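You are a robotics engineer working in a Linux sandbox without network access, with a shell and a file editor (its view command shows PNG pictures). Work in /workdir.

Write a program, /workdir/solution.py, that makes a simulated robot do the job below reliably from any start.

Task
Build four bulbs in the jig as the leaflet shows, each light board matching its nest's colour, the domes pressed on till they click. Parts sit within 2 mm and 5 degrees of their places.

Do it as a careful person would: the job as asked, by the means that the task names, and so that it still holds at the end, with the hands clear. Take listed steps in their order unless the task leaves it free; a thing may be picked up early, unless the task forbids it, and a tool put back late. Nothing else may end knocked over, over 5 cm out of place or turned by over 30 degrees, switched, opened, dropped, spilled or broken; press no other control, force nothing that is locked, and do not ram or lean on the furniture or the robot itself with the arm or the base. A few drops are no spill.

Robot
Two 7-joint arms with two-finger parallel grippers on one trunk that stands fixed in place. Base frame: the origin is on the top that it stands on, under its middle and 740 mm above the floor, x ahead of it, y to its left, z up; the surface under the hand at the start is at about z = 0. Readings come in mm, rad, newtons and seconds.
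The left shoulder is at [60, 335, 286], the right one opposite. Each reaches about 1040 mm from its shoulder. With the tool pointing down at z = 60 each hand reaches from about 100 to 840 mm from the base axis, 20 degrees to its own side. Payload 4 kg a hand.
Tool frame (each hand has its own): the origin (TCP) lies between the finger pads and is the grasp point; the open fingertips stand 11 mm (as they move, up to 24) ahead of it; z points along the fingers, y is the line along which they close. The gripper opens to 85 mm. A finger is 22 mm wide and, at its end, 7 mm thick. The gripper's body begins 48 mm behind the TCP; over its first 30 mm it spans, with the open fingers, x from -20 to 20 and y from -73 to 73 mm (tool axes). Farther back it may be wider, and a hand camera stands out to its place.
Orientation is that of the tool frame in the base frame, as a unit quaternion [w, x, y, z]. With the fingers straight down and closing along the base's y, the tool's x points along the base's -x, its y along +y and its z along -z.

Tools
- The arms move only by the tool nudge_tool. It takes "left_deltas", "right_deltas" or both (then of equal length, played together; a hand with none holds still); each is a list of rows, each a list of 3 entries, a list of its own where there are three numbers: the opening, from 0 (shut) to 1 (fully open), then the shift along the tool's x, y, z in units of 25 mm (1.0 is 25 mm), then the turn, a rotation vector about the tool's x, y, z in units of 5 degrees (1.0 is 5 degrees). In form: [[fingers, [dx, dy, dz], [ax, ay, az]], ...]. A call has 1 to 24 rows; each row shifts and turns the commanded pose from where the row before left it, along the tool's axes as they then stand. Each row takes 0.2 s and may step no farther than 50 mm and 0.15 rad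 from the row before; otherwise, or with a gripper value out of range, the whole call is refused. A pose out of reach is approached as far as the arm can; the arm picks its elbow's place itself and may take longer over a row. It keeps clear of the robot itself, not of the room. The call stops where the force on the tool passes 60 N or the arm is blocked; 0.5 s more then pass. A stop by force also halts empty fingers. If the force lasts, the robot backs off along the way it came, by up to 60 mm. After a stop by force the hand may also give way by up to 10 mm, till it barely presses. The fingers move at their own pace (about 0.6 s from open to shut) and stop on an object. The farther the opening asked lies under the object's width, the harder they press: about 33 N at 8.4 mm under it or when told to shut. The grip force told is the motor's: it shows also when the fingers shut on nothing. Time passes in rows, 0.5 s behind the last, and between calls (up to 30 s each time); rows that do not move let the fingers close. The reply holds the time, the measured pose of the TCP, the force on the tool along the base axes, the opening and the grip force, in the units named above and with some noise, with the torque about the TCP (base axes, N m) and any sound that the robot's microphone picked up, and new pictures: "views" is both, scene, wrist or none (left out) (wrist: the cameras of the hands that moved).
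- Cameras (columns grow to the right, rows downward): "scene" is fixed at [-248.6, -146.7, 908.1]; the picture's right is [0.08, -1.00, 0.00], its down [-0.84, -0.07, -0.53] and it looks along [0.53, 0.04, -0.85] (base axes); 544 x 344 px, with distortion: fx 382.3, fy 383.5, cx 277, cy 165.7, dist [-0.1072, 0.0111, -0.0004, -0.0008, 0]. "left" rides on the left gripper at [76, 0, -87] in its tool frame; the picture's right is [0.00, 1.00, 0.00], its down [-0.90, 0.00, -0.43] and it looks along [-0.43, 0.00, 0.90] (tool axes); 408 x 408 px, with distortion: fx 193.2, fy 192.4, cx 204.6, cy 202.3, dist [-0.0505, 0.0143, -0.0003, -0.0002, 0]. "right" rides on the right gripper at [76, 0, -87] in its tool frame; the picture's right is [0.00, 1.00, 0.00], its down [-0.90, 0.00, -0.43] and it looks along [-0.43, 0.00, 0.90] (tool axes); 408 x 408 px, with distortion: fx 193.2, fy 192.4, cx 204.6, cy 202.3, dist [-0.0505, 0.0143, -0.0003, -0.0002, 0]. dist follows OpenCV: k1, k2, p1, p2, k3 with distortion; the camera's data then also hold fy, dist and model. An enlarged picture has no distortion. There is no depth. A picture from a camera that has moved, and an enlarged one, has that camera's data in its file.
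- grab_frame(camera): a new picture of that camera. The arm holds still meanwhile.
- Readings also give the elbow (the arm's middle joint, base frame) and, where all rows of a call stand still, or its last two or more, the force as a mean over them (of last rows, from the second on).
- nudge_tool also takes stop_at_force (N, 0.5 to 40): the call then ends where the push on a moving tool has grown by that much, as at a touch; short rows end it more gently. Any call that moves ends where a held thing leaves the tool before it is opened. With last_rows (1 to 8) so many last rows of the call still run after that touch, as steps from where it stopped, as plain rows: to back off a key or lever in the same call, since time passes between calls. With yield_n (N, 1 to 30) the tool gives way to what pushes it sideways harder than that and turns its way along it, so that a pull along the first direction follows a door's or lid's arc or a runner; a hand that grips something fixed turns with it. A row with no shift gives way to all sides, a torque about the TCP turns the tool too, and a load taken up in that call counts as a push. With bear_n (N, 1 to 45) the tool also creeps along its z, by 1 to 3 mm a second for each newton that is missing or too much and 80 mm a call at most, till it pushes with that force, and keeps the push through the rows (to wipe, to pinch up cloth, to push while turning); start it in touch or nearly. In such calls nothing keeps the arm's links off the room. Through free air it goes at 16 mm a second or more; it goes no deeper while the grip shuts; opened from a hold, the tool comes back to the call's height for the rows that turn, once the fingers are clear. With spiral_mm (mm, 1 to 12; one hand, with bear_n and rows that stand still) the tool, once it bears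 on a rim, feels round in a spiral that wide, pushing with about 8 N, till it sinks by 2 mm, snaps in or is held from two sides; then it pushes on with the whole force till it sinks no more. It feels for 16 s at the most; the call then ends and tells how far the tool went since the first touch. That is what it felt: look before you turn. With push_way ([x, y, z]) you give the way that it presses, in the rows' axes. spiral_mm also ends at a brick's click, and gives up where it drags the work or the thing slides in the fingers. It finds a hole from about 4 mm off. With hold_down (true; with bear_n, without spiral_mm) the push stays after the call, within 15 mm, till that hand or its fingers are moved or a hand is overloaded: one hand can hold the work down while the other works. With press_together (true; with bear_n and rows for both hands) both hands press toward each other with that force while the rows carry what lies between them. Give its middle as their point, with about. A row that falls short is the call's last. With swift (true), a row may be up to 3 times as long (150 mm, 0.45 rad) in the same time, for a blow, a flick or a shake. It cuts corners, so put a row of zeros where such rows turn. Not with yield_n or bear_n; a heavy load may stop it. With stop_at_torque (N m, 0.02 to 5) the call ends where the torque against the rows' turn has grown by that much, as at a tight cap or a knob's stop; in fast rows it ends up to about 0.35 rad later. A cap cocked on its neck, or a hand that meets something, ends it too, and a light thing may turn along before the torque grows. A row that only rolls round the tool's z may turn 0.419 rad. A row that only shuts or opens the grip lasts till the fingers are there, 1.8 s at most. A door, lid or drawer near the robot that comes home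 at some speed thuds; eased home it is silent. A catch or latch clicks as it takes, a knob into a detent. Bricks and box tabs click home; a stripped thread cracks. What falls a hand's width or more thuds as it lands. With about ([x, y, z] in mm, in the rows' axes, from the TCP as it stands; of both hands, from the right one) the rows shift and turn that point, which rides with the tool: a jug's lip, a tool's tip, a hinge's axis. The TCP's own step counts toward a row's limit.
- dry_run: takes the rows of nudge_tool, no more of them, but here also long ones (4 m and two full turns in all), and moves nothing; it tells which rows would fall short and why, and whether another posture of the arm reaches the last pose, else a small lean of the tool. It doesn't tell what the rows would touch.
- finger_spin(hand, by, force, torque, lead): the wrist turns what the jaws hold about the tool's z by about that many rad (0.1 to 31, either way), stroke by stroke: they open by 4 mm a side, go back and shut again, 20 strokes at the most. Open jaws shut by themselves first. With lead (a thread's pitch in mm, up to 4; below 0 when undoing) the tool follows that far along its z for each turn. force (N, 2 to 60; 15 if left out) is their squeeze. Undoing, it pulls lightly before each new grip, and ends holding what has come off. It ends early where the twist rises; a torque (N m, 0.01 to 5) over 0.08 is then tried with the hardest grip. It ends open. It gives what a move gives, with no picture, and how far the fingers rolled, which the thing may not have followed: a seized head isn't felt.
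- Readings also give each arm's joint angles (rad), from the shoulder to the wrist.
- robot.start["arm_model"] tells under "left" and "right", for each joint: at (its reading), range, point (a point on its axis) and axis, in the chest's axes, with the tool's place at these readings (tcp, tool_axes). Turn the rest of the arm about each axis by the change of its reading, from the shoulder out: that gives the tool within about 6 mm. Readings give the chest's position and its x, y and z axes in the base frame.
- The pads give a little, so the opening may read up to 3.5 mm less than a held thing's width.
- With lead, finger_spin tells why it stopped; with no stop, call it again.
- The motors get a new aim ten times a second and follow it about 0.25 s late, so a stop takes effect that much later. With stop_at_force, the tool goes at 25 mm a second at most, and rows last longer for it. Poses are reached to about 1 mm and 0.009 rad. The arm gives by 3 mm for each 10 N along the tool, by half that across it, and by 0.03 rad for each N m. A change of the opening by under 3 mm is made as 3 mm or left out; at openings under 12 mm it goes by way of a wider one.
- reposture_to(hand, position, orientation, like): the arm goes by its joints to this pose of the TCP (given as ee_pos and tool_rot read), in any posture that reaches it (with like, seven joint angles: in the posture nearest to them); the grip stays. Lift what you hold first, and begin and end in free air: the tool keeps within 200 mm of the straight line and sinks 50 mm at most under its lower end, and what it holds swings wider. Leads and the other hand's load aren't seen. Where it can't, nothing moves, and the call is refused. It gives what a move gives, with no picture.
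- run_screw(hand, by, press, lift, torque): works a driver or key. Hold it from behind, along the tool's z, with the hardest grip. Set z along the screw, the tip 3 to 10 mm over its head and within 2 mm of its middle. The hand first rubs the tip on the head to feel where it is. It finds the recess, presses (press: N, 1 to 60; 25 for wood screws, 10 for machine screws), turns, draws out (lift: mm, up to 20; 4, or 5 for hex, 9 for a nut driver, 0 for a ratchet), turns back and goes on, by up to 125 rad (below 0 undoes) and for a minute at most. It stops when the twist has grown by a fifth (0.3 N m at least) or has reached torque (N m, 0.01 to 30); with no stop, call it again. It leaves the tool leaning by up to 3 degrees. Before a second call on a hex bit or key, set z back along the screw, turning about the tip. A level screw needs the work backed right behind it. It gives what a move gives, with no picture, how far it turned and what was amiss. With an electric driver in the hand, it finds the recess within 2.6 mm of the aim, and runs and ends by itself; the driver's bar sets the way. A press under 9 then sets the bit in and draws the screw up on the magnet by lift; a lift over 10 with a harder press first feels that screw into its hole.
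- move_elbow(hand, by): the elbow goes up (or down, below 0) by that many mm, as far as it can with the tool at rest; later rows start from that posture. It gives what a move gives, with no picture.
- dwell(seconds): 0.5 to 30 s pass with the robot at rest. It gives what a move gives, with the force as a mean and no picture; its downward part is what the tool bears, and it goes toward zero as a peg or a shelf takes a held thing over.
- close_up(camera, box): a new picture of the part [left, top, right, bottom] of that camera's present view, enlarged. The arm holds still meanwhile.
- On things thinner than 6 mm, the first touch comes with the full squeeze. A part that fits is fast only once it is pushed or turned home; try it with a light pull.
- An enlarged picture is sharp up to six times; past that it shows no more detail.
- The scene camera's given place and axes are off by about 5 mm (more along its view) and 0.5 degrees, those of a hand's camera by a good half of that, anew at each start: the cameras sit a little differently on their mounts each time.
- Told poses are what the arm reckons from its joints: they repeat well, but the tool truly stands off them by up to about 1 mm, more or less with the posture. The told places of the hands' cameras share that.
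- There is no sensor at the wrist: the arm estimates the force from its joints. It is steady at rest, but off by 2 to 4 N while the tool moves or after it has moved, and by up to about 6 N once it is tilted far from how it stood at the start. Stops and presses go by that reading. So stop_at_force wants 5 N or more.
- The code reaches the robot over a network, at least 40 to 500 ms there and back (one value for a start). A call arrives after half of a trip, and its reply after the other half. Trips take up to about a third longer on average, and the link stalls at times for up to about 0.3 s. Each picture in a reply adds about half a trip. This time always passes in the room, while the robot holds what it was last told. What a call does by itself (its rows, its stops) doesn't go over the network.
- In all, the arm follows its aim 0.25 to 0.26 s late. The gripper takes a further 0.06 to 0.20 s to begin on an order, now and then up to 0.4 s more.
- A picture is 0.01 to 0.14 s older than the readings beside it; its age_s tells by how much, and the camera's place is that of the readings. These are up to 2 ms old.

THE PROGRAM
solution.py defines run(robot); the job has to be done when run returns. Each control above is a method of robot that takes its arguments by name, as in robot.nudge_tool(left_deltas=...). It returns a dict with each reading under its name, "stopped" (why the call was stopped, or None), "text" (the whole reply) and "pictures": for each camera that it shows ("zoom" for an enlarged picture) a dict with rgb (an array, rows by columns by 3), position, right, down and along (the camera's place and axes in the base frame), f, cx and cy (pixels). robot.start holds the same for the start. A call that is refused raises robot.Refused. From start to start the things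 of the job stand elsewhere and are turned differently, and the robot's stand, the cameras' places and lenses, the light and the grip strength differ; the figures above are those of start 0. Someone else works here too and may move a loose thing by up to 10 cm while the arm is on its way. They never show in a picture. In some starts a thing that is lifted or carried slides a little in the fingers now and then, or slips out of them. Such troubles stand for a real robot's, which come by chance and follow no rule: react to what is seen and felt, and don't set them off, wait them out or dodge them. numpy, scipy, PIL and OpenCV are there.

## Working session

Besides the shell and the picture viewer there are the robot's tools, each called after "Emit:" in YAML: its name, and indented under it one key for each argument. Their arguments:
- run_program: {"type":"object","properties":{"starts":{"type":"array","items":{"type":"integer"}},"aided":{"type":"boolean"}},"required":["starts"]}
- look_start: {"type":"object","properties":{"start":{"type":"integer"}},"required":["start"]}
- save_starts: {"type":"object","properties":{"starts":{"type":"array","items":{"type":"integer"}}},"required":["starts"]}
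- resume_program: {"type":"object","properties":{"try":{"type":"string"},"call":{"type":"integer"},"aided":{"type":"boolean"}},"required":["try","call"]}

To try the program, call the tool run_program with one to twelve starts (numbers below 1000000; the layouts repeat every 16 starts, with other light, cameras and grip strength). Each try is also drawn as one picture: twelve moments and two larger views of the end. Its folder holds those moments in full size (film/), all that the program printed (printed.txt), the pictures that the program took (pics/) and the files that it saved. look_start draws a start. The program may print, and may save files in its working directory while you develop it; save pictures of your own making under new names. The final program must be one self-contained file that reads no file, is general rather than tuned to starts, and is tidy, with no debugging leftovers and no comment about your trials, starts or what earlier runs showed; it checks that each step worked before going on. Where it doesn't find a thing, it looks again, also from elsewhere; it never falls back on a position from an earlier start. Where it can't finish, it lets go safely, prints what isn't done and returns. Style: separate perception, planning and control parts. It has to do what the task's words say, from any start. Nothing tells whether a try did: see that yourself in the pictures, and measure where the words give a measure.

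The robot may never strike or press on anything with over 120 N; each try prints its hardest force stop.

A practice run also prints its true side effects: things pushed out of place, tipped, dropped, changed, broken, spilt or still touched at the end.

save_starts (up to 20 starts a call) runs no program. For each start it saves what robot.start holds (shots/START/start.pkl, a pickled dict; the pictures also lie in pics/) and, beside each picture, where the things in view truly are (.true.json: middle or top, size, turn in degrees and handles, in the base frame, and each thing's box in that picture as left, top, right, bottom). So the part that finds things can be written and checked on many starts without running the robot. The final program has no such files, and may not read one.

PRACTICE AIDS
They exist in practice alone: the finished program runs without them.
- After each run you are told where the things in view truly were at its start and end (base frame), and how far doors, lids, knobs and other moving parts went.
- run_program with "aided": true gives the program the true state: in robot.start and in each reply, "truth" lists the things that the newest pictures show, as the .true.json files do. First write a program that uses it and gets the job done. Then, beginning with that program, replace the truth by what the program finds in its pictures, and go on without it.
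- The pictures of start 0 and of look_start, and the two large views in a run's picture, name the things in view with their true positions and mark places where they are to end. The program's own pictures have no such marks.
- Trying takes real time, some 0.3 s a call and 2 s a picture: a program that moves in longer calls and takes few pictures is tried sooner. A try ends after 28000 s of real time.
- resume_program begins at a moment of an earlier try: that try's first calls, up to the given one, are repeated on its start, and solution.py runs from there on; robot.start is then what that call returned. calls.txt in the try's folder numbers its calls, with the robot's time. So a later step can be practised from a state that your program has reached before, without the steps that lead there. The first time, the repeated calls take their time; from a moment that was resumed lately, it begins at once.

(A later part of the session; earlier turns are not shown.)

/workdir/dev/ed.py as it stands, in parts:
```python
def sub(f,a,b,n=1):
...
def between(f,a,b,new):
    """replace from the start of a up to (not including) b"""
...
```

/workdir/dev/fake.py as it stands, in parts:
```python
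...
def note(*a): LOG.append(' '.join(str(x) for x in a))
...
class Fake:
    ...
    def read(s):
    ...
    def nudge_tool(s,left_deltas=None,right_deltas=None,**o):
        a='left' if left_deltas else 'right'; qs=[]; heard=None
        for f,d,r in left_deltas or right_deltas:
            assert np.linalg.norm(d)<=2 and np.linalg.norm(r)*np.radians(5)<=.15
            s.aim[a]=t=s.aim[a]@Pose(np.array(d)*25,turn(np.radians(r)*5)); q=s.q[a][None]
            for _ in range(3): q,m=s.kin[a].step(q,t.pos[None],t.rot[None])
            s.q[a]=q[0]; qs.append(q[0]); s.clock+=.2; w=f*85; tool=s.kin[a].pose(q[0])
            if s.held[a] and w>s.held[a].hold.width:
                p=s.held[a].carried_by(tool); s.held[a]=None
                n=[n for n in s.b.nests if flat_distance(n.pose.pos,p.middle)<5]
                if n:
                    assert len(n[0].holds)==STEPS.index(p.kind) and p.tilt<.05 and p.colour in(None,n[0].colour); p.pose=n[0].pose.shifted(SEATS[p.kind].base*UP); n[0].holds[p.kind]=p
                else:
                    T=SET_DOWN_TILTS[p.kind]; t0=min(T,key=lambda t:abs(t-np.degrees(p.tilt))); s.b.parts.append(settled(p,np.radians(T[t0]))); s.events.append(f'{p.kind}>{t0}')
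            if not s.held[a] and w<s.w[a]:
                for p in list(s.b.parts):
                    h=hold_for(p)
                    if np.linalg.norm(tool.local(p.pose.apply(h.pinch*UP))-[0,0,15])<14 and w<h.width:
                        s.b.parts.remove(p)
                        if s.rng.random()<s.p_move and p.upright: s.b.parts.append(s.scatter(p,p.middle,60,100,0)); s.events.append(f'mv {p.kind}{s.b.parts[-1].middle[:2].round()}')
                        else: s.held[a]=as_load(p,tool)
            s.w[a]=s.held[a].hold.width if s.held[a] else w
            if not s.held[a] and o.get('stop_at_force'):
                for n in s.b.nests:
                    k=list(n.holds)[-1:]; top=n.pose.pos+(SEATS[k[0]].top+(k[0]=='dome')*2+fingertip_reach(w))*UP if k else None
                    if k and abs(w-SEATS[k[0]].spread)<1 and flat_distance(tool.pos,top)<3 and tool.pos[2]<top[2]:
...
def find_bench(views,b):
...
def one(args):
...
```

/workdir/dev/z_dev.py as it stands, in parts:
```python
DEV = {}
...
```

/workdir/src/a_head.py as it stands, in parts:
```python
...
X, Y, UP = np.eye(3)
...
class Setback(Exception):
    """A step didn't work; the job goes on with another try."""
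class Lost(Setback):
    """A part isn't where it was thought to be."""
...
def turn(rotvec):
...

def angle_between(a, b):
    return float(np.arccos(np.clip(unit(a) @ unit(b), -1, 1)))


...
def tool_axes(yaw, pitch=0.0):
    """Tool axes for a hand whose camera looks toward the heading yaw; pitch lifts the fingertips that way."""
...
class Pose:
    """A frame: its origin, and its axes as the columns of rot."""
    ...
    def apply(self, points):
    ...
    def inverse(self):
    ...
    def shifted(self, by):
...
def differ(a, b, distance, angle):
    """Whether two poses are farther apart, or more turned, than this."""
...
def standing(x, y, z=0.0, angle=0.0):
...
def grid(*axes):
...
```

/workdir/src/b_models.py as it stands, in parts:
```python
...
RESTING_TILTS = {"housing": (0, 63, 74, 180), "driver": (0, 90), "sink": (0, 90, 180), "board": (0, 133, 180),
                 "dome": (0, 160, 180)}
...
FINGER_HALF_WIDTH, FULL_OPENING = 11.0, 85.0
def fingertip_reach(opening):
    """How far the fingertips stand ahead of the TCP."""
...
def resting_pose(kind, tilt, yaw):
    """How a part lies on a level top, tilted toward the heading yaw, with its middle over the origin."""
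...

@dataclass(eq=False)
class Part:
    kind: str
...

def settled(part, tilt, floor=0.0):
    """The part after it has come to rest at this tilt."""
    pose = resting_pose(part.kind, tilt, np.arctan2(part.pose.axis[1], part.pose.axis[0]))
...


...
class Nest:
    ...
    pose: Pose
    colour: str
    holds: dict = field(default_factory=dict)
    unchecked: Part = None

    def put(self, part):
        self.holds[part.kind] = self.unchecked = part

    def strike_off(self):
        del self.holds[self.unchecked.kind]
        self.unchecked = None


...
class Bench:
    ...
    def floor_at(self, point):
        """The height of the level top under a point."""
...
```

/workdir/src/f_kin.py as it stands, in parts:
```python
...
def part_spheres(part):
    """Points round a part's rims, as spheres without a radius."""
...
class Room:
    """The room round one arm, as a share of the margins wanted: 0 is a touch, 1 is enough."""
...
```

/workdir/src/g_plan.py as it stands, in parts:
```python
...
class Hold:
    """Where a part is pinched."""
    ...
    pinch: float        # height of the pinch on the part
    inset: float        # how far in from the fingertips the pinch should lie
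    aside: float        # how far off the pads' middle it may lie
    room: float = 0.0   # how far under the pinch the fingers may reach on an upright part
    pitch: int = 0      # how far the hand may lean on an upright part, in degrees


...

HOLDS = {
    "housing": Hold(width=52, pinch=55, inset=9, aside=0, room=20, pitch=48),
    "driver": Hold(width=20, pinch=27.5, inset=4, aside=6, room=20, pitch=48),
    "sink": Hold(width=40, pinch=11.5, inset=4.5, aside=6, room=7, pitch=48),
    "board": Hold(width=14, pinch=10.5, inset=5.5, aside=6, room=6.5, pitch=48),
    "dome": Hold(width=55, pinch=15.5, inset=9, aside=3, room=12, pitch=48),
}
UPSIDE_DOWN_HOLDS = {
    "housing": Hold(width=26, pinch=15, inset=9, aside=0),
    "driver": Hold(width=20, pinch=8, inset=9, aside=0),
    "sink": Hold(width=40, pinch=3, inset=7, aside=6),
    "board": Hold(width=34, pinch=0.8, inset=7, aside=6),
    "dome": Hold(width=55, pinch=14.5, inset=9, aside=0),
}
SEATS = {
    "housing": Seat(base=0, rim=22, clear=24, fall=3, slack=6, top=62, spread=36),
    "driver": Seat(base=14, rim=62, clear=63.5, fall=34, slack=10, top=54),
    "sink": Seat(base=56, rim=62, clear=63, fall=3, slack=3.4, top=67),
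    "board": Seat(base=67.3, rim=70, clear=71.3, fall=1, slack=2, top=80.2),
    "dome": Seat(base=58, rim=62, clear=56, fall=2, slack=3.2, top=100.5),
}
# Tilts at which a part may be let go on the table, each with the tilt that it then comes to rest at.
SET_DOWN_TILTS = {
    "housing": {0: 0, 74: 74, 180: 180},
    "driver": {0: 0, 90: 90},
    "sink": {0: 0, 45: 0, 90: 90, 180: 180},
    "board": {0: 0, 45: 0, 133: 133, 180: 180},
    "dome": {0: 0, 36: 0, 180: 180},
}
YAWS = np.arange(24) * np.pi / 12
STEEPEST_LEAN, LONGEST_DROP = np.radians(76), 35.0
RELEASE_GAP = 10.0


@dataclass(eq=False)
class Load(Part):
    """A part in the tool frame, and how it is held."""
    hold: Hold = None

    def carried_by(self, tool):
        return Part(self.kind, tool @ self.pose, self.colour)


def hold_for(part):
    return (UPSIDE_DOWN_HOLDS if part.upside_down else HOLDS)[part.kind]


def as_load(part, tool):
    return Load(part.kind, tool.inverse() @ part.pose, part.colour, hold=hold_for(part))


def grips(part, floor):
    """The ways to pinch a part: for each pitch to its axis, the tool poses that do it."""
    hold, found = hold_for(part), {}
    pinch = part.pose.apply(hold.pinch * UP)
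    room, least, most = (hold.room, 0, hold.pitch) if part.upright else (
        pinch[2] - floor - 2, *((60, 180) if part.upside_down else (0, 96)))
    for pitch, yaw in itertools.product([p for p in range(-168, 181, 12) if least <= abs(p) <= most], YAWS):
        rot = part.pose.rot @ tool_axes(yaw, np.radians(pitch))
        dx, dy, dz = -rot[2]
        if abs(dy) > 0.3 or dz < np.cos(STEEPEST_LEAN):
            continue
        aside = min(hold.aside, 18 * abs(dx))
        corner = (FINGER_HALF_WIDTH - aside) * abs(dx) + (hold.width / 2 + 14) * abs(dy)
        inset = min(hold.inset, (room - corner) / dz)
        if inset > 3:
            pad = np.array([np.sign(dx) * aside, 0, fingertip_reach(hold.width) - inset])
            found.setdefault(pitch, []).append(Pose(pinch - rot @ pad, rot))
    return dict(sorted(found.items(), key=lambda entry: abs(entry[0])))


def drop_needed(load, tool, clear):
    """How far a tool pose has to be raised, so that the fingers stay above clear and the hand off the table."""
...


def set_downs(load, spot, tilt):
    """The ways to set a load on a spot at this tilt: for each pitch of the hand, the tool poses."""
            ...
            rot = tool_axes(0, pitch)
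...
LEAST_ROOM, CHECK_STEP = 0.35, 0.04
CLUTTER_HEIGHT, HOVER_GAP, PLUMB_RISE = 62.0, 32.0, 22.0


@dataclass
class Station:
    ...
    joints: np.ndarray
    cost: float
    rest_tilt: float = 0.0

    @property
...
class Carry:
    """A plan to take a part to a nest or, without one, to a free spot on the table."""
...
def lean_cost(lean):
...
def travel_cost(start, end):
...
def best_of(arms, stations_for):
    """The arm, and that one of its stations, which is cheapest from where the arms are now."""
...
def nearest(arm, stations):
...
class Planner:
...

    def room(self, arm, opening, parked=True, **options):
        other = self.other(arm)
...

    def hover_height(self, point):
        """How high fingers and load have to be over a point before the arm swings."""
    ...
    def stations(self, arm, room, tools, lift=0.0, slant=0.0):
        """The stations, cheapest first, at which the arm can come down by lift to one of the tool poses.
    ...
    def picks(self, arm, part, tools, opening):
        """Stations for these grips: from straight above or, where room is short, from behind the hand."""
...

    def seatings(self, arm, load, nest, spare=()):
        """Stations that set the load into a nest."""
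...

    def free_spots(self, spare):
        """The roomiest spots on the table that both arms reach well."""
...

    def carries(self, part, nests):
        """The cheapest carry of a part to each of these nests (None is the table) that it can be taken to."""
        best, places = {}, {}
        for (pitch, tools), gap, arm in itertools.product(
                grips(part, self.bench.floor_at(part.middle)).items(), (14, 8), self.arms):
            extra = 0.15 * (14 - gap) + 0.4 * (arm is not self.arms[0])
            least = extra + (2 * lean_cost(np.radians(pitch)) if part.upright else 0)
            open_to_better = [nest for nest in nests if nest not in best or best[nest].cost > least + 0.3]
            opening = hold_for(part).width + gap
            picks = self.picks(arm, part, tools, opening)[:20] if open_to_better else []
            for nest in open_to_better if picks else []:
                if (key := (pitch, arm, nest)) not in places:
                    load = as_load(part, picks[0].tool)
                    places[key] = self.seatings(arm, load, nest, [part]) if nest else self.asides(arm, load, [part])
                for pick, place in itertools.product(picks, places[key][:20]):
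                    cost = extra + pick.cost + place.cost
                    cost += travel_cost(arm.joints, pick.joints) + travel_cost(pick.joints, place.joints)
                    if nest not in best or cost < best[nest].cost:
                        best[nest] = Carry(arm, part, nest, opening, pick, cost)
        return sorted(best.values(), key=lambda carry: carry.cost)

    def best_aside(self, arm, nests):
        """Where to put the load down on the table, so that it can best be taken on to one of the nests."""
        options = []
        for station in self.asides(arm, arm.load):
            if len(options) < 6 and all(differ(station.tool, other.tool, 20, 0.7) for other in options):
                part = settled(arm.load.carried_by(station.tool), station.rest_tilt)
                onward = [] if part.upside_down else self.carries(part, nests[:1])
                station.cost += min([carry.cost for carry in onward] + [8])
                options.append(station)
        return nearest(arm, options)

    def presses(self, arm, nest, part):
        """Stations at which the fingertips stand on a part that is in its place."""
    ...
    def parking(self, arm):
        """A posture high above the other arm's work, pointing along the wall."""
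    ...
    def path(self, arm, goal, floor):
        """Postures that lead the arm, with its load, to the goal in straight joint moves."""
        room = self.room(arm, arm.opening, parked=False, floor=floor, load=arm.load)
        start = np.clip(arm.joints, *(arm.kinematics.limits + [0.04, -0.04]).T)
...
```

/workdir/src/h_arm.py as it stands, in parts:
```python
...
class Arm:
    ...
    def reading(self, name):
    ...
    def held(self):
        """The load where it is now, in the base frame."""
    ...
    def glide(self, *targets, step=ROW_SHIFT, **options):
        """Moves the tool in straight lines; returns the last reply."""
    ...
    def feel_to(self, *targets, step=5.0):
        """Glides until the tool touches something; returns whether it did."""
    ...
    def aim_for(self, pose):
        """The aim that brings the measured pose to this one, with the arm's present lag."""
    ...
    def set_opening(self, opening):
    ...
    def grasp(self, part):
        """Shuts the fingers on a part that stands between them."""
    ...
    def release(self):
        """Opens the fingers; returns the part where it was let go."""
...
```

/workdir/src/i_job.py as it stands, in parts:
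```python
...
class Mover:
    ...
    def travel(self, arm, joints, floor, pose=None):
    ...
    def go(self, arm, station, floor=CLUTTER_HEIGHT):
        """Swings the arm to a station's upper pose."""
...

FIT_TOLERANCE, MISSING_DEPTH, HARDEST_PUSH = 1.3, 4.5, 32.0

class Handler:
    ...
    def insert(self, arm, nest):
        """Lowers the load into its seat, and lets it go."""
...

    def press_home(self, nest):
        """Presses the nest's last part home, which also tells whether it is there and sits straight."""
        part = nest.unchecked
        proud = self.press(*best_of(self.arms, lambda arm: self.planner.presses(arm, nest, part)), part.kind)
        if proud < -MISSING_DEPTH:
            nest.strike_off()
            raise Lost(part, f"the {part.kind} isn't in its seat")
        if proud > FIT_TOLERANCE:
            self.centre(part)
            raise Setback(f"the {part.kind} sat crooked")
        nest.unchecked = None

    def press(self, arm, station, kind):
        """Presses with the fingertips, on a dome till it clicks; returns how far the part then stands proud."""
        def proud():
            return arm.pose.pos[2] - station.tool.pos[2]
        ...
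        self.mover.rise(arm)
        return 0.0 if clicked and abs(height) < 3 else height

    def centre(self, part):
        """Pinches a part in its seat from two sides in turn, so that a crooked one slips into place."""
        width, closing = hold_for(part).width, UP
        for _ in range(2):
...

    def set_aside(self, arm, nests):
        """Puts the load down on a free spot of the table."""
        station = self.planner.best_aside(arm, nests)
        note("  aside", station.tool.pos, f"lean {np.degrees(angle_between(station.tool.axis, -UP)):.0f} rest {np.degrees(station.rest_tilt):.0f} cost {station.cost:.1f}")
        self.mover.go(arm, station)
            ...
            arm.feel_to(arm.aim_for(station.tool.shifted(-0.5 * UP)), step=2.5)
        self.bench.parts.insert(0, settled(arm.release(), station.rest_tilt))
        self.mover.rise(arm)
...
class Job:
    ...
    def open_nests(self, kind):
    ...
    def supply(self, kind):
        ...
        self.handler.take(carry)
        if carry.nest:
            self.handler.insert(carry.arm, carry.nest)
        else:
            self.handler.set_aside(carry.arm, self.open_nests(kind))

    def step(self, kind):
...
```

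```bash
cd /workdir; export OMP_NUM_THREADS=1; cat > /tmp/t1.py <<'E'
exec(open('/workdir/dev/fake.py').read().split("def one(")[0])
rb=DEV['rb']=Fake(0); b=rb.b; job=Job(rb); J=job.bench; find_bench(0,J); J.nests=b.nests; J.parts=[p for p in b.parts if p.kind=='dome'][:2]
for arm in job.arms: arm.rest=job.planner.parking(arm)
pl=job.planner; print(pl.free_spots([]))
for kind,tilt in (('dome',180),('dome',160),('sink',180),('board',180)):
  part=Part(kind,resting_pose(kind,np.radians(tilt),0.5).shifted(np.array([380.,-340,0])))
  for pitch,tools in grips(part,0).items():
    if abs(pitch)>135: continue
    t=time.time(); o=f'{kind} {tilt} p{pitch} n{len(tools)} lean {np.degrees(angle_between(tools[0].axis,-UP)):.0f}'
    for arm in job.arms:
        s=pl.picks(arm,part,tools,hold_for(part).width+14); o+=f' | {len(s)} {s[0].cost if s else 0:.1f}'
    load=as_load(part,tools[0]); arm=job.arms[0]; room=pl.room(arm,load.hold.width+10)
    for tl in (36,44,54,60):
        for tools2 in set_downs(load,np.array([380.,-340,0]),np.radians(tl)):
            d=drop_needed(load,tools2[0],1.5); s=pl.stations(arm,room,[x.shifted(d*UP) for x in tools2],94-d)
            o+=f' || t{tl} lean {np.degrees(angle_between(tools2[0].axis,-UP)):.0f} drop {d:.0f} n {len(s)} {s[0].cost if s else 0:.1f}'
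    print(o,f'{time.time()-t:.1f}s',flush=True)
E
python3 /tmp/t1.py
```

```text
[array([ 380., -340.,    0.]), array([ 320., -240.,    0.]), array([ 200., -100.,    0.]), array([ 300., -420.,    0.])]
dome 180 p-108 n24 lean 72 | 0 0.0 | 0 0.0 || t36 lean 72 drop 22 n 35 8.0 || t44 lean 64 drop 4 n 32 6.9 || t54 lean 54 drop 0 n 53 3.6 || t60 lean 48 drop 0 n 56 2.9 0.2s
dome 180 p108 n24 lean 72 | 0 0.0 | 0 0.0 || t36 lean 72 drop 54 n 37 8.0 || t44 lean 64 drop 35 n 38 6.9 || t54 lean 54 drop 11 n 45 5.6 || t60 lean 48 drop 0 n 52 4.0 0.2s
dome 180 p-120 n24 lean 60 | 0 0.0 | 0 0.0 || t44 lean 76 drop 29 n 37 8.6 || t54 lean 66 drop 7 n 33 7.1 || t60 lean 60 drop 0 n 44 4.8 0.2s
dome 180 p120 n24 lean 60 | 79 4.8 | 63 4.8 || t44 lean 76 drop 62 n 39 8.6 || t54 lean 66 drop 39 n 37 7.1 || t60 lean 60 drop 25 n 40 6.3 0.3s
dome 180 p-132 n24 lean 48 | 99 4.0 | 58 4.0 || t60 lean 72 drop 19 n 35 8.0 0.2s
dome 180 p132 n24 lean 48 | 56 2.9 | 52 2.9 || t60 lean 72 drop 52 n 37 8.0 0.1s
dome 160 p-84 n1 lean 76 | 0 0.0 | 0 0.0 || t36 lean 48 drop 0 n 54 2.9 || t44 lean 40 drop 0 n 63 2.2 || t54 lean 30 drop 0 n 74 1.3 || t60 lean 24 drop 0 n 78 0.9 0.2s
dome 160 p84 n1 lean 76 | 0 0.0 | 0 0.0 || t36 lean 48 drop 0 n 42 4.9 || t44 lean 40 drop 0 n 72 2.2 || t54 lean 30 drop 0 n 87 1.3 || t60 lean 24 drop 0 n 91 0.9 0.2s
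dome 160 p-96 n9 lean 74 | 0 0.0 | 0 0.0 || t36 lean 60 drop 0 n 34 5.7 || t44 lean 52 drop 0 n 54 3.4 || t54 lean 42 drop 0 n 57 2.3 || t60 lean 36 drop 0 n 75 1.8 0.2s
dome 160 p96 n9 lean 64 | 0 0.0 | 0 0.0 || t36 lean 60 drop 28 n 42 6.3 || t44 lean 52 drop 8 n 46 5.4 || t54 lean 42 drop 0 n 68 2.3 || t60 lean 36 drop 0 n 88 1.8 0.2s
dome 160 p-108 n9 lean 63 | 0 0.0 | 0 0.0 || t36 lean 72 drop 23 n 35 8.0 || t44 lean 64 drop 5 n 32 6.9 || t54 lean 54 drop 0 n 50 3.6 || t60 lean 48 drop 0 n 56 2.9 0.2s
dome 160 p108 n9 lean 52 | 37 3.5 | 46 4.1 || t36 lean 72 drop 54 n 37 8.0 || t44 lean 64 drop 35 n 38 6.9 || t54 lean 54 drop 11 n 45 5.6 || t60 lean 48 drop 0 n 52 4.0 0.3s
dome 160 p-120 n13 lean 75 | 30 2.2 | 26 3.8 || t44 lean 76 drop 29 n 37 8.6 || t54 lean 66 drop 7 n 33 7.1 || t60 lean 60 drop 0 n 44 4.8 0.2s
dome 160 p120 n13 lean 40 | 27 2.3 | 24 2.2 || t44 lean 76 drop 62 n 39 8.6 || t54 lean 66 drop 39 n 37 7.1 || t60 lean 60 drop 25 n 40 6.3 0.2s
dome 160 p-132 n18 lean 68 | 50 1.2 | 27 1.3 || t60 lean 72 drop 19 n 35 8.0 0.1s
dome 160 p132 n18 lean 28 | 56 1.2 | 27 1.3 || t60 lean 72 drop 52 n 37 8.0 0.1s
sink 180 p-108 n24 lean 72 | 0 0.0 | 0 0.0 || t36 lean 72 drop 40 n 40 8.0 || t44 lean 64 drop 21 n 35 6.9 || t54 lean 54 drop 2 n 47 4.3 || t60 lean 48 drop 1 n 51 2.9 0.2s
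sink 180 p108 n24 lean 72 | 0 0.0 | 0 0.0 || t36 lean 72 drop 72 n 42 8.0 || t44 lean 64 drop 52 n 39 6.9 || t54 lean 54 drop 26 n 45 5.6 || t60 lean 48 drop 11 n 47 4.9 0.2s
sink 180 p-120 n24 lean 60 | 0 0.0 | 0 0.0 || t44 lean 76 drop 47 n 38 8.6 || t54 lean 66 drop 24 n 33 7.1 || t60 lean 60 drop 10 n 35 6.3 0.2s
sink 180 p120 n24 lean 60 | 62 10.0 | 40 10.0 || t44 lean 76 drop 80 n 42 8.6 || t54 lean 66 drop 55 n 33 7.1 || t60 lean 60 drop 40 n 40 6.3 0.2s
sink 180 p-132 n24 lean 48 | 0 0.0 | 0 0.0 || t60 lean 72 drop 36 n 38 8.0 0.1s
sink 180 p132 n24 lean 48 | 54 2.9 | 52 2.9 || t60 lean 72 drop 68 n 40 8.0 0.1s
board 180 p-108 n24 lean 72 | 0 0.0 | 0 0.0 || t36 lean 72 drop 43 n 40 8.0 || t44 lean 64 drop 24 n 33 6.9 || t54 lean 54 drop 5 n 48 4.2 || t60 lean 48 drop 4 n 51 2.9 0.2s
board 180 p108 n24 lean 72 | 0 0.0 | 0 0.0 || t36 lean 72 drop 75 n 42 8.0 || t44 lean 64 drop 55 n 37 6.9 || t54 lean 54 drop 29 n 45 5.6 || t60 lean 48 drop 13 n 47 4.9 0.2s
board 180 p-120 n24 lean 60 | 0 0.0 | 0 0.0 || t44 lean 76 drop 50 n 39 8.6 || t54 lean 66 drop 26 n 33 7.1 || t60 lean 60 drop 13 n 35 6.3 0.2s
board 180 p120 n24 lean 60 | 61 8.9 | 40 8.9 || t44 lean 76 drop 83 n 43 8.6 || t54 lean 66 drop 58 n 32 7.1 || t60 lean 60 drop 42 n 40 6.3 0.3s
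board 180 p-132 n24 lean 48 | 0 0.0 | 0 0.0 || t60 lean 72 drop 39 n 40 8.0 0.1s
board 180 p132 n24 lean 48 | 54 2.9 | 52 2.9 || t60 lean 72 drop 71 n 38 8.0 0.1s
```

```bash
cd /workdir; export OMP_NUM_THREADS=1; cp -r src dev/src_v2; python3 - <<'E'
exec(open('dev/ed.py').read())
G='src/g_plan.py'
sub(G,'''    inset: float        # how far in from the fingertips the pinch should lie
    aside: float        # how far off the pads' middle it may lie
''','''    inset: float = 9.0  # how far in from the fingertips the pinch should lie
    aside: float = 0.0  # how far off the pads' middle it may lie
''')
sub(G,'''    room: float = 0.0   # how far under the pinch the fingers may reach on an upright part
    pitch: int = 0      # how far the hand may lean on an upright part, in degrees
''','''    room: float = 0.0   # how far under the pinch the fingers may reach on an upright part
''')
between(G,'HOLDS = {','SEATS = {','''HOLDS = {
    "housing": Hold(width=52, pinch=55, room=20),
    "driver": Hold(width=20, pinch=27.5, inset=4, aside=6, room=20),
    "sink": Hold(width=40, pinch=11.5, inset=4.5, aside=6, room=7),
    "board": Hold(width=14, pinch=10.5, inset=5.5, aside=6, room=6.5),
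    "dome": Hold(width=55, pinch=15.5, aside=3, room=12),
}
UPSIDE_DOWN_HOLDS = {
    "housing": Hold(width=24, pinch=12),
    "driver": Hold(width=20, pinch=8),
    "sink": Hold(width=39, pinch=3, inset=7, aside=6),
    "board": Hold(width=34, pinch=0.8, inset=7, aside=6),
    "dome": Hold(width=55, pinch=14.5),
}
END_TO_END_HOLDS = {
    "housing": Hold(width=67, pinch=33.7),
    "driver": Hold(width=40, pinch=20),
    "sink": Hold(width=14, pinch=7),
}
''')
between(G,'# Tilts at which a part may be let go','def drop_needed','''YAWS = np.arange(24) * np.pi / 12
STEEPEST_LEAN, RELEASE_GAP = np.radians(76), 10.0


@dataclass(eq=False)
class Load(Part):
    """A part in the tool frame, how it is held, and the way that was up when it was taken."""
    hold: Hold = None
    up: np.ndarray = None

    def carried_by(self, tool):
        return Part(self.kind, tool @ self.pose, self.colour)


def hold_for(part, tool):
    _, between_pads, along_fingers = part.pose.axis @ tool.rot
    return (END_TO_END_HOLDS if abs(between_pads) > 0.7 else UPSIDE_DOWN_HOLDS if along_fingers > 0.5 else HOLDS)[part.kind]


def as_load(part, tool):
    return Load(part.kind, tool.inverse() @ part.pose, part.colour, hold=hold_for(part, tool), up=tool.rot[2])


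def pinch_at(point, rot, hold, room, aside):
    """The tool pose with these axes that pinches a point and reaches at most room under it, or None."""
    dx, dy, dz = -rot[2]
    if abs(dy) > 0.3 or dz < np.cos(STEEPEST_LEAN):
        return None
    corner = FINGER_HALF_WIDTH * abs(dx) - aside * dx + (hold.width / 2 + 14) * abs(dy)
    inset = min(hold.inset, (room - corner) / dz)
    return Pose(point - rot @ [aside, 0, fingertip_reach(hold.width) - inset], rot) if inset > 3 else None


def grips(part, floor):
    """The ways to pinch a part, each as the tool poses that do it: across it, and a lying one from end to end."""
    hold = (UPSIDE_DOWN_HOLDS if part.upside_down else HOLDS)[part.kind]
    point = part.pose.apply(hold.pinch * UP)
    room = hold.room if part.upright else point[2] - floor - 2
    least, most = (0, 48) if part.upright else (144, 180) if part.upside_down else (0, 96)
    ways = []
    for pitch in sorted((pitch for pitch in range(-168, 181, 12) if least <= abs(pitch) <= most), key=abs):
        rots = [part.pose.rot @ tool_axes(yaw, np.radians(pitch)) for yaw in YAWS]
        ways.append([pinch_at(point, rot, hold, room, np.clip(-18 * rot[2, 0], -hold.aside, hold.aside))
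                     for rot in rots])
    if part.lying and part.kind in END_TO_END_HOLDS:
        hold = END_TO_END_HOLDS[part.kind]
        point = np.append(part.pose.apply(hold.pinch * UP)[:2], floor + 12)
        ways += [[pinch_at(point, tool_axes(bearing(part.pose.axis) + side * np.pi / 2, pitch), hold, 9.5, aside)
                  for side in (-1, 1) for aside in (0, -6.5, 6.5)] for pitch in (0, 0.25, -0.25, 0.5, -0.5)]
    return [tools for way in ways if (tools := list(filter(None, way)))]


def takeovers(load):
    """The poses, in the holder's frame, at which another hand has the usual grip on a load, crosswise to the first."""
    hold = HOLDS[load.kind]
    point = (hold.pinch + fingertip_reach(hold.width) - hold.inset) * UP
    return [load.pose @ Pose(point, tool_axes(bearing(load.pose.rot[1]) + half)) for half in (0, np.pi)]


''')
between(G,'def set_downs','# =====','''def set_downs(load, spot, up):
    """The tool poses that set a load on a spot with this way (tool frame) up."""
    pitch = np.arctan2(-up[0], -up[2])
    rot = tool_axes(0, pitch)
    foot = np.append((rot @ load.middle)[:2], (part_spheres(load)[:, :3] @ rot[2]).min())
    return [standing(*spot, yaw) @ Pose(-foot, rot) for yaw in YAWS if abs(pitch) < STEEPEST_LEAN]


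''')
sub(G,'''    cost: float
    rest_tilt: float = 0.0
''','''    cost: float
''')
sub(G,'''CLUTTER_HEIGHT, HOVER_GAP, PLUMB_RISE = 62.0, 32.0, 22.0
''','''CLUTTER_HEIGHT, HOVER_GAP, PLUMB_RISE = 62.0, 32.0, 22.0
MEETING_SPOTS, STAND_OFF = grid((240, 320, 400), (-200, -100, 0), (320,)), 50.0
''')
between(G,'    def room(self','    def hover_height','''    def room(self, arm, opening, other_at=None, **options):
        """The room round an arm, with the other one at these joint angles, or else parked."""
        other = self.other(arm)
        spheres = other.kinematics.spheres(other.rest if other_at is None else other_at)
        return Room(self.bench, arm.kinematics, spheres, opening, **options)

''')
sub(G,'parked=False','other_at=self.other(arm).joints')
between(G,'    def seatings','    def free_spots','''    def set_down_stations(self, arm, room, load, spot, up, clear, fall):
        """Stations that let a load go over a spot, at most fall above it, with the fingers above clear."""
        tools = set_downs(load, spot, up)
        drop = drop_needed(load, tools[0], clear) if tools else np.inf
        if drop >= fall:
            return []
        return self.stations(arm, room, [tool.shifted(drop * UP) for tool in tools],
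                             self.hover_height(spot) - spot[2] - drop)

    def seatings(self, arm, load, nest, spare=()):
        """Stations that set the load into a nest."""
        if load.hold is not HOLDS[load.kind]:
            return []
        seat = SEATS[load.kind]
        room = self.room(arm, load.hold.width + RELEASE_GAP, spare=[*spare, *nest.holds.values()])
        return self.set_down_stations(arm, room, load, nest.pose.pos + seat.base * UP, load.pose.axis,
                                      nest.pose.pos[2] + seat.clear, seat.fall)

    def asides(self, arm, load, spare=()):
        """Stations, cheapest first, that set the load on a free spot of the table: upright, or else as it lay."""
        room, found = self.room(arm, load.hold.width + RELEASE_GAP, spare=spare), []
        ups = [load.pose.axis] * (load.hold is HOLDS[load.kind]) + [load.up]
        for up, (rank, spot) in itertools.product(ups, enumerate(self.free_spots(spare))):
            extra = 0.2 * rank + 7 * angle_between(up, load.pose.axis)
            if all(extra < other.cost for other in found[8:9]):
                found += [replace(station, cost=station.cost + extra)
                          for station in self.set_down_stations(arm, room, load, spot, up, 1.5, 4)]
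                found.sort(key=lambda station: station.cost)
        return found

    def meeting(self, giver):
        """Stations, face to face in free air, at which one arm can hand its load over to the other."""
        def approaches(arm, room, tools):
            return self.stations(arm, room, tools, slant=-STAND_OFF * np.array([tool.axis for tool in tools]))

        taker, pairs = self.other(giver), []
        toward = bearing(taker.kinematics.points[0] - giver.kinematics.points[0])
        tools = [Pose(spot, tool_axes(toward + yaw, np.pi / 2) @ turn(roll * UP))
                 for spot in MEETING_SPOTS for yaw in (-0.4, 0, 0.4) for roll in YAWS[::3]]
        room = self.room(giver, giver.opening, floor=CLUTTER_HEIGHT, load=giver.load)
        for give in approaches(giver, room, tools):
            if len(pairs) < 12:
                room = self.room(taker, FULL_OPENING, other_at=give.joints, floor=CLUTTER_HEIGHT)
                takes = approaches(taker, room, [give.tool @ tool for tool in takeovers(giver.load)])
                pairs += [(give, take) for take in takes[:1]]
        if not pairs:
            raise Setback("there is no room for the hands to meet")
        return min(pairs, key=lambda pair: pair[0].cost + pair[1].cost + travel_cost(giver.joints, pair[0].joints))

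''')
between(G,'    def carries','    def presses','''    def carries(self, part, nests):
        """The cheapest carry of a part to each of these nests (None is the table) that it can be taken to."""
        best, places = {}, {}
        for (way, tools), gap, arm in itertools.product(
                enumerate(grips(part, self.bench.floor_at(part.middle))), (14, 8), self.arms):
            extra = 0.15 * (14 - gap) + 0.4 * (arm is not self.arms[0])
            least = extra + (2 * lean_cost(angle_between(tools[0].axis, -UP)) if part.upright else 0)
            open_to_better = [nest for nest in nests if nest not in best or best[nest].cost > least + 0.3]
            opening = hold_for(part, tools[0]).width + gap
            picks = self.picks(arm, part, tools, opening)[:20] if open_to_better else []
            for nest in open_to_better if picks else []:
                if (key := (way, arm, nest)) not in places:
                    load = as_load(part, picks[0].tool)
                    places[key] = self.seatings(arm, load, nest, [part]) if nest else self.asides(arm, load, [part])
                for pick, place in itertools.product(picks, places[key][:20]):
                    cost = extra + pick.cost + place.cost
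                    cost += travel_cost(arm.joints, pick.joints) + travel_cost(pick.joints, place.joints)
                    if nest not in best or cost < best[nest].cost:
                        best[nest] = Carry(arm, part, nest, opening, pick, cost)
        return sorted(best.values(), key=lambda carry: carry.cost)

    def best_aside(self, arm, nests):
        """Where to put the load down on the table, so that it can best be taken on to one of the nests."""
        options = []
        for station in self.asides(arm, arm.load):
            if len(options) < 6 and all(differ(station.tool, other.tool, 20, 0.7) for other in options):
                onward = self.carries(settled(arm.load.carried_by(station.tool)), nests[:1])
                station.cost += min([carry.cost for carry in onward] + [8])
                options.append(station)
        return nearest(arm, options)

''')
sub('src/a_head.py','def angle_between','''def bearing(direction):
    return np.arctan2(direction[1], direction[0])


def angle_between''')
between('src/b_models.py','def settled','@dataclass(eq=False)\nclass Nest','''def settled(part, tilt=None, floor=0.0):
    """The part after it has come to rest at this tilt, or else at the nearest one that it can."""
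    if tilt is None:
        tilt = min(np.radians(RESTING_TILTS[part.kind]), key=lambda each: abs(each - part.tilt))
    pose = resting_pose(part.kind, tilt, bearing(part.pose.axis))
    return Part(part.kind, pose.shifted(part.middle * [1, 1, 0] + floor * UP), part.colour, score=1.0)


''')
sub('src/h_arm.py','hold_for(part).width','hold_for(part, self.pose).width')
J='src/i_job.py'
between(J,'    def press_home','    def press(self','''    def press_home(self, nest):
        """Presses the nest's last part home, which also tells whether it is there and sits straight."""
        part = nest.unchecked
        while nest.unchecked and nest.presses < PRESSES_PER_PART:
            if nest.presses and part.kind != "driver":
                self.centre(part)
            proud, clicked = self.press(*best_of(self.arms, lambda arm: self.planner.presses(arm, nest, part)), part.kind)
            if proud < -MISSING_DEPTH:
                nest.strike_off()
                raise Lost(part, f"the {part.kind} isn't in its seat")
            if clicked or proud < FIT_TOLERANCE and (part.kind != "dome" or nest.presses):
                nest.unchecked = None
            nest.presses += 1

''')
sub(J,'''returns how far the part then stands proud."""''','''returns how far the part stands proud, and the click."""''')
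sub(J,'return 0.0 if clicked and abs(height) < 2 else height' if 0 else 'return 0.0 if clicked and abs(height) < 3 else height','return height, clicked and height < 3')
sub(J,'FIT_TOLERANCE, MISSING_DEPTH, HARDEST_PUSH = 1.3, 4.5, 32.0','FIT_TOLERANCE, MISSING_DEPTH = 1.8, 4.5\nHARDEST_PUSH, PRESSES_PER_PART = 32.0, 4')
sub(J,'width, closing = hold_for(part).width, UP','width, closing = HOLDS[part.kind].width, UP')
sub(J,'''        note("  aside", station.tool.pos, f"lean {np.degrees(angle_between(station.tool.axis, -UP)):.0f} rest {np.degrees(station.rest_tilt):.0f} cost {station.cost:.1f}")''','''        note("  aside", station.tool.pos, f"lean {np.degrees(angle_between(station.tool.axis, -UP)):.0f} rest {np.degrees(arm.load.carried_by(station.tool).tilt):.0f} cost {station.cost:.1f}")''')
sub(J,'settled(arm.release(), station.rest_tilt)','settled(arm.release())')
sub(J,'    def set_aside','''    def turn_over(self, giver):
        """Hands a part that was taken upside down to the other arm, which takes it from its top; returns that arm."""
        taker = self.planner.other(giver)
        give, take = self.planner.meeting(giver)
        note("  meet", give.tool.pos, give.tool.axis, f"cost {give.cost:.1f} {take.cost:.1f}")
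        self.mover.go(giver, give)
        taker.set_opening(HOLDS[giver.load.kind].width + 16)
        self.mover.travel(taker, take.joints, CLUTTER_HEIGHT, take.hover)
        try:
            giver.glide(give.tool, step=10)
            taker.feel_to(taker.aim_for(giver.pose @ give.tool.inverse() @ take.tool))
            taker.grasp(giver.held)
            note("  taken over", f"width {taker.width:.1f} {giver.width:.1f}", taker.reading("force"))
            giver.release()
        finally:
            if not taker.load:
                taker.set_opening(FULL_OPENING)
            taker.glide(take.hover, step=10)
            giver.glide(give.hover, step=10)
        return taker

    def set_aside''')
sub(J,'''        if carry.nest:
            self.handler.insert(carry.arm, carry.nest)
''','''        if carry.nest:
            self.handler.insert(carry.arm, carry.nest)
        elif carry.part.upside_down:
            self.handler.set_aside(self.handler.turn_over(carry.arm), self.open_nests(kind))
''')
sub('src/b_models.py','''    unchecked: Part = None

    def put(self, part):
        self.holds[part.kind] = self.unchecked = part
''','''    unchecked: Part = None
    presses: int = 0

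    def put(self, part):
        self.holds[part.kind] = self.unchecked = part
        self.presses = 0
''')
sub('dev/fake.py',"T=SET_DOWN_TILTS[p.kind]; t0=min(T,key=lambda t:abs(t-np.degrees(p.tilt))); s.b.parts.append(settled(p,np.radians(T[t0]))); s.events.append(f'{p.kind}>{t0}')","s.b.parts.append(settled(p)); s.events.append(f'{p.kind}>{np.degrees(p.tilt):.0f}'); assert part_spheres(p)[:,2].min()<6")
sub('dev/fake.py',"if s.held[a] and w>s.held[a].hold.width:","o_='left' if a=='right' else 'right'\n            if s.held[a] and w>s.held[a].hold.width and s.held[o_]: s.held[a]=None; s.events.append('over')\n            if not s.held[a] and w<s.w[a] and s.held[o_]:\n                p=s.held[o_].carried_by(s.kin[o_].pose(s.q[o_]))\n                if np.linalg.norm(p.middle-tool.pos)<50 and w<hold_for(p,tool).width: s.held[a]=as_load(p,tool)\n            if s.held[a] and w>s.held[a].hold.width:")
sub('dev/fake.py',"                    h=hold_for(p)\n","                    if np.linalg.norm(p.middle-tool.pos)>50: continue\n                    h=hold_for(p,tool)\n")
sub('dev/fake.py',"-[0,0,15])<14","-[0,0,15])<(20 if p.lying else 14)")
E
grep -n "bearing\|arctan2" src/*.py | grep -v "def bearing" | cut -c1-170; timeout 500 python3 dev/t_flip.py dome:180,dome:160,sink:180,board:180,board:133,housing:180 open "range(4)"
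```

```text
src/a_head.py:59:    return np.arctan2(direction[1], direction[0])
src/b_models.py:35:        away, bearing = np.hypot(eye[0], eye[1]) + 1e-9, np.arctan2(eye[1], eye[0])
src/b_models.py:42:            c, s = np.cos(phi + bearing), np.sin(phi + bearing)
src/b_models.py:55:                out = heading(bearing + sign * np.arccos(level[k] / (normal[k, 0] * away)))
src/b_models.py:212:    pose = resting_pose(part.kind, tilt, bearing(part.pose.axis))
src/c_fit.py:117:    direction = np.arctan2(outline.normals[:, 1], outline.normals[:, 0])
src/d_bench.py:123:    sides = [standing(*a, angle=np.arctan2(*(a - b)[::-1])) for a, b in zip(hull, np.roll(hull, -1, 0))]
src/e_close.py:41:    guess = np.array([0, 0, 0, 0, 0, 0, *(nests[0].pos + along / 2)[:2], np.arctan2(along[1], along[0])])
src/f_kin.py:52:        joints[:, 0] = self.sense * np.arctan2(reach[:, 1], reach[:, 0])
src/f_kin.py:54:        joints[:, 6] = self.sense * (np.arctan2(rot[:, 1, 1], rot[:, 0, 1])
src/f_kin.py:55:                                     - np.arctan2(seed[:, 1, 1], seed[:, 0, 1]))
src/g_plan.py:100:        ways += [[pinch_at(point, tool_axes(bearing(part.pose.axis) + side * np.pi / 2, pitch), hold, 9.5, aside)
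src/g_plan.py:109:    return [load.pose @ Pose(point, tool_axes(bearing(load.pose.rot[1]) + half)) for half in (0, np.pi)]
src/g_plan.py:121:    pitch = np.arctan2(-up[0], -up[2])
src/g_plan.py:279:        toward = bearing(taker.kinematics.points[0] - giver.kinematics.points[0])
src/g_plan.py:361:        return np.array([arm.kinematics.sense * np.arctan2(along[1], along[0]), 0, 0, 0.45, 0, 0.6, 0])
src/h_arm.py:43:        bearing = self.kinematics.sense * np.arctan2(reach[1], reach[0])
src/h_arm.py:44:        return np.append(bearing, TUCKED[1:])
src/i_job.py:68:        self.bench.jig = standing(*(poses[0].pos + along / 2)[:2], 0, np.arctan2(along[1], along[0]))
src/i_job.py:105:                correction, poses, miss = calibrate(views, nest_row(*middle[:2], np.arctan2(along[1], along[0])))
dome:180 4/4 sim 118 cpu 9 worst 20 {'over 0': 4} FAIL []
dome:160 4/4 sim 121 cpu 8 worst 22 {'over 0': 4} FAIL []
sink:180 4/4 sim 109 cpu 9 worst 19 {'over 0': 4} FAIL []
board:180 4/4 sim 109 cpu 9 worst 17 {'over 0': 4} FAIL []
board:133 4/4 sim 109 cpu 6 worst 23 {'over 0': 4} FAIL []
housing:180 4/4 sim 109 cpu 8 worst 26 {'over 0': 4} FAIL []
```

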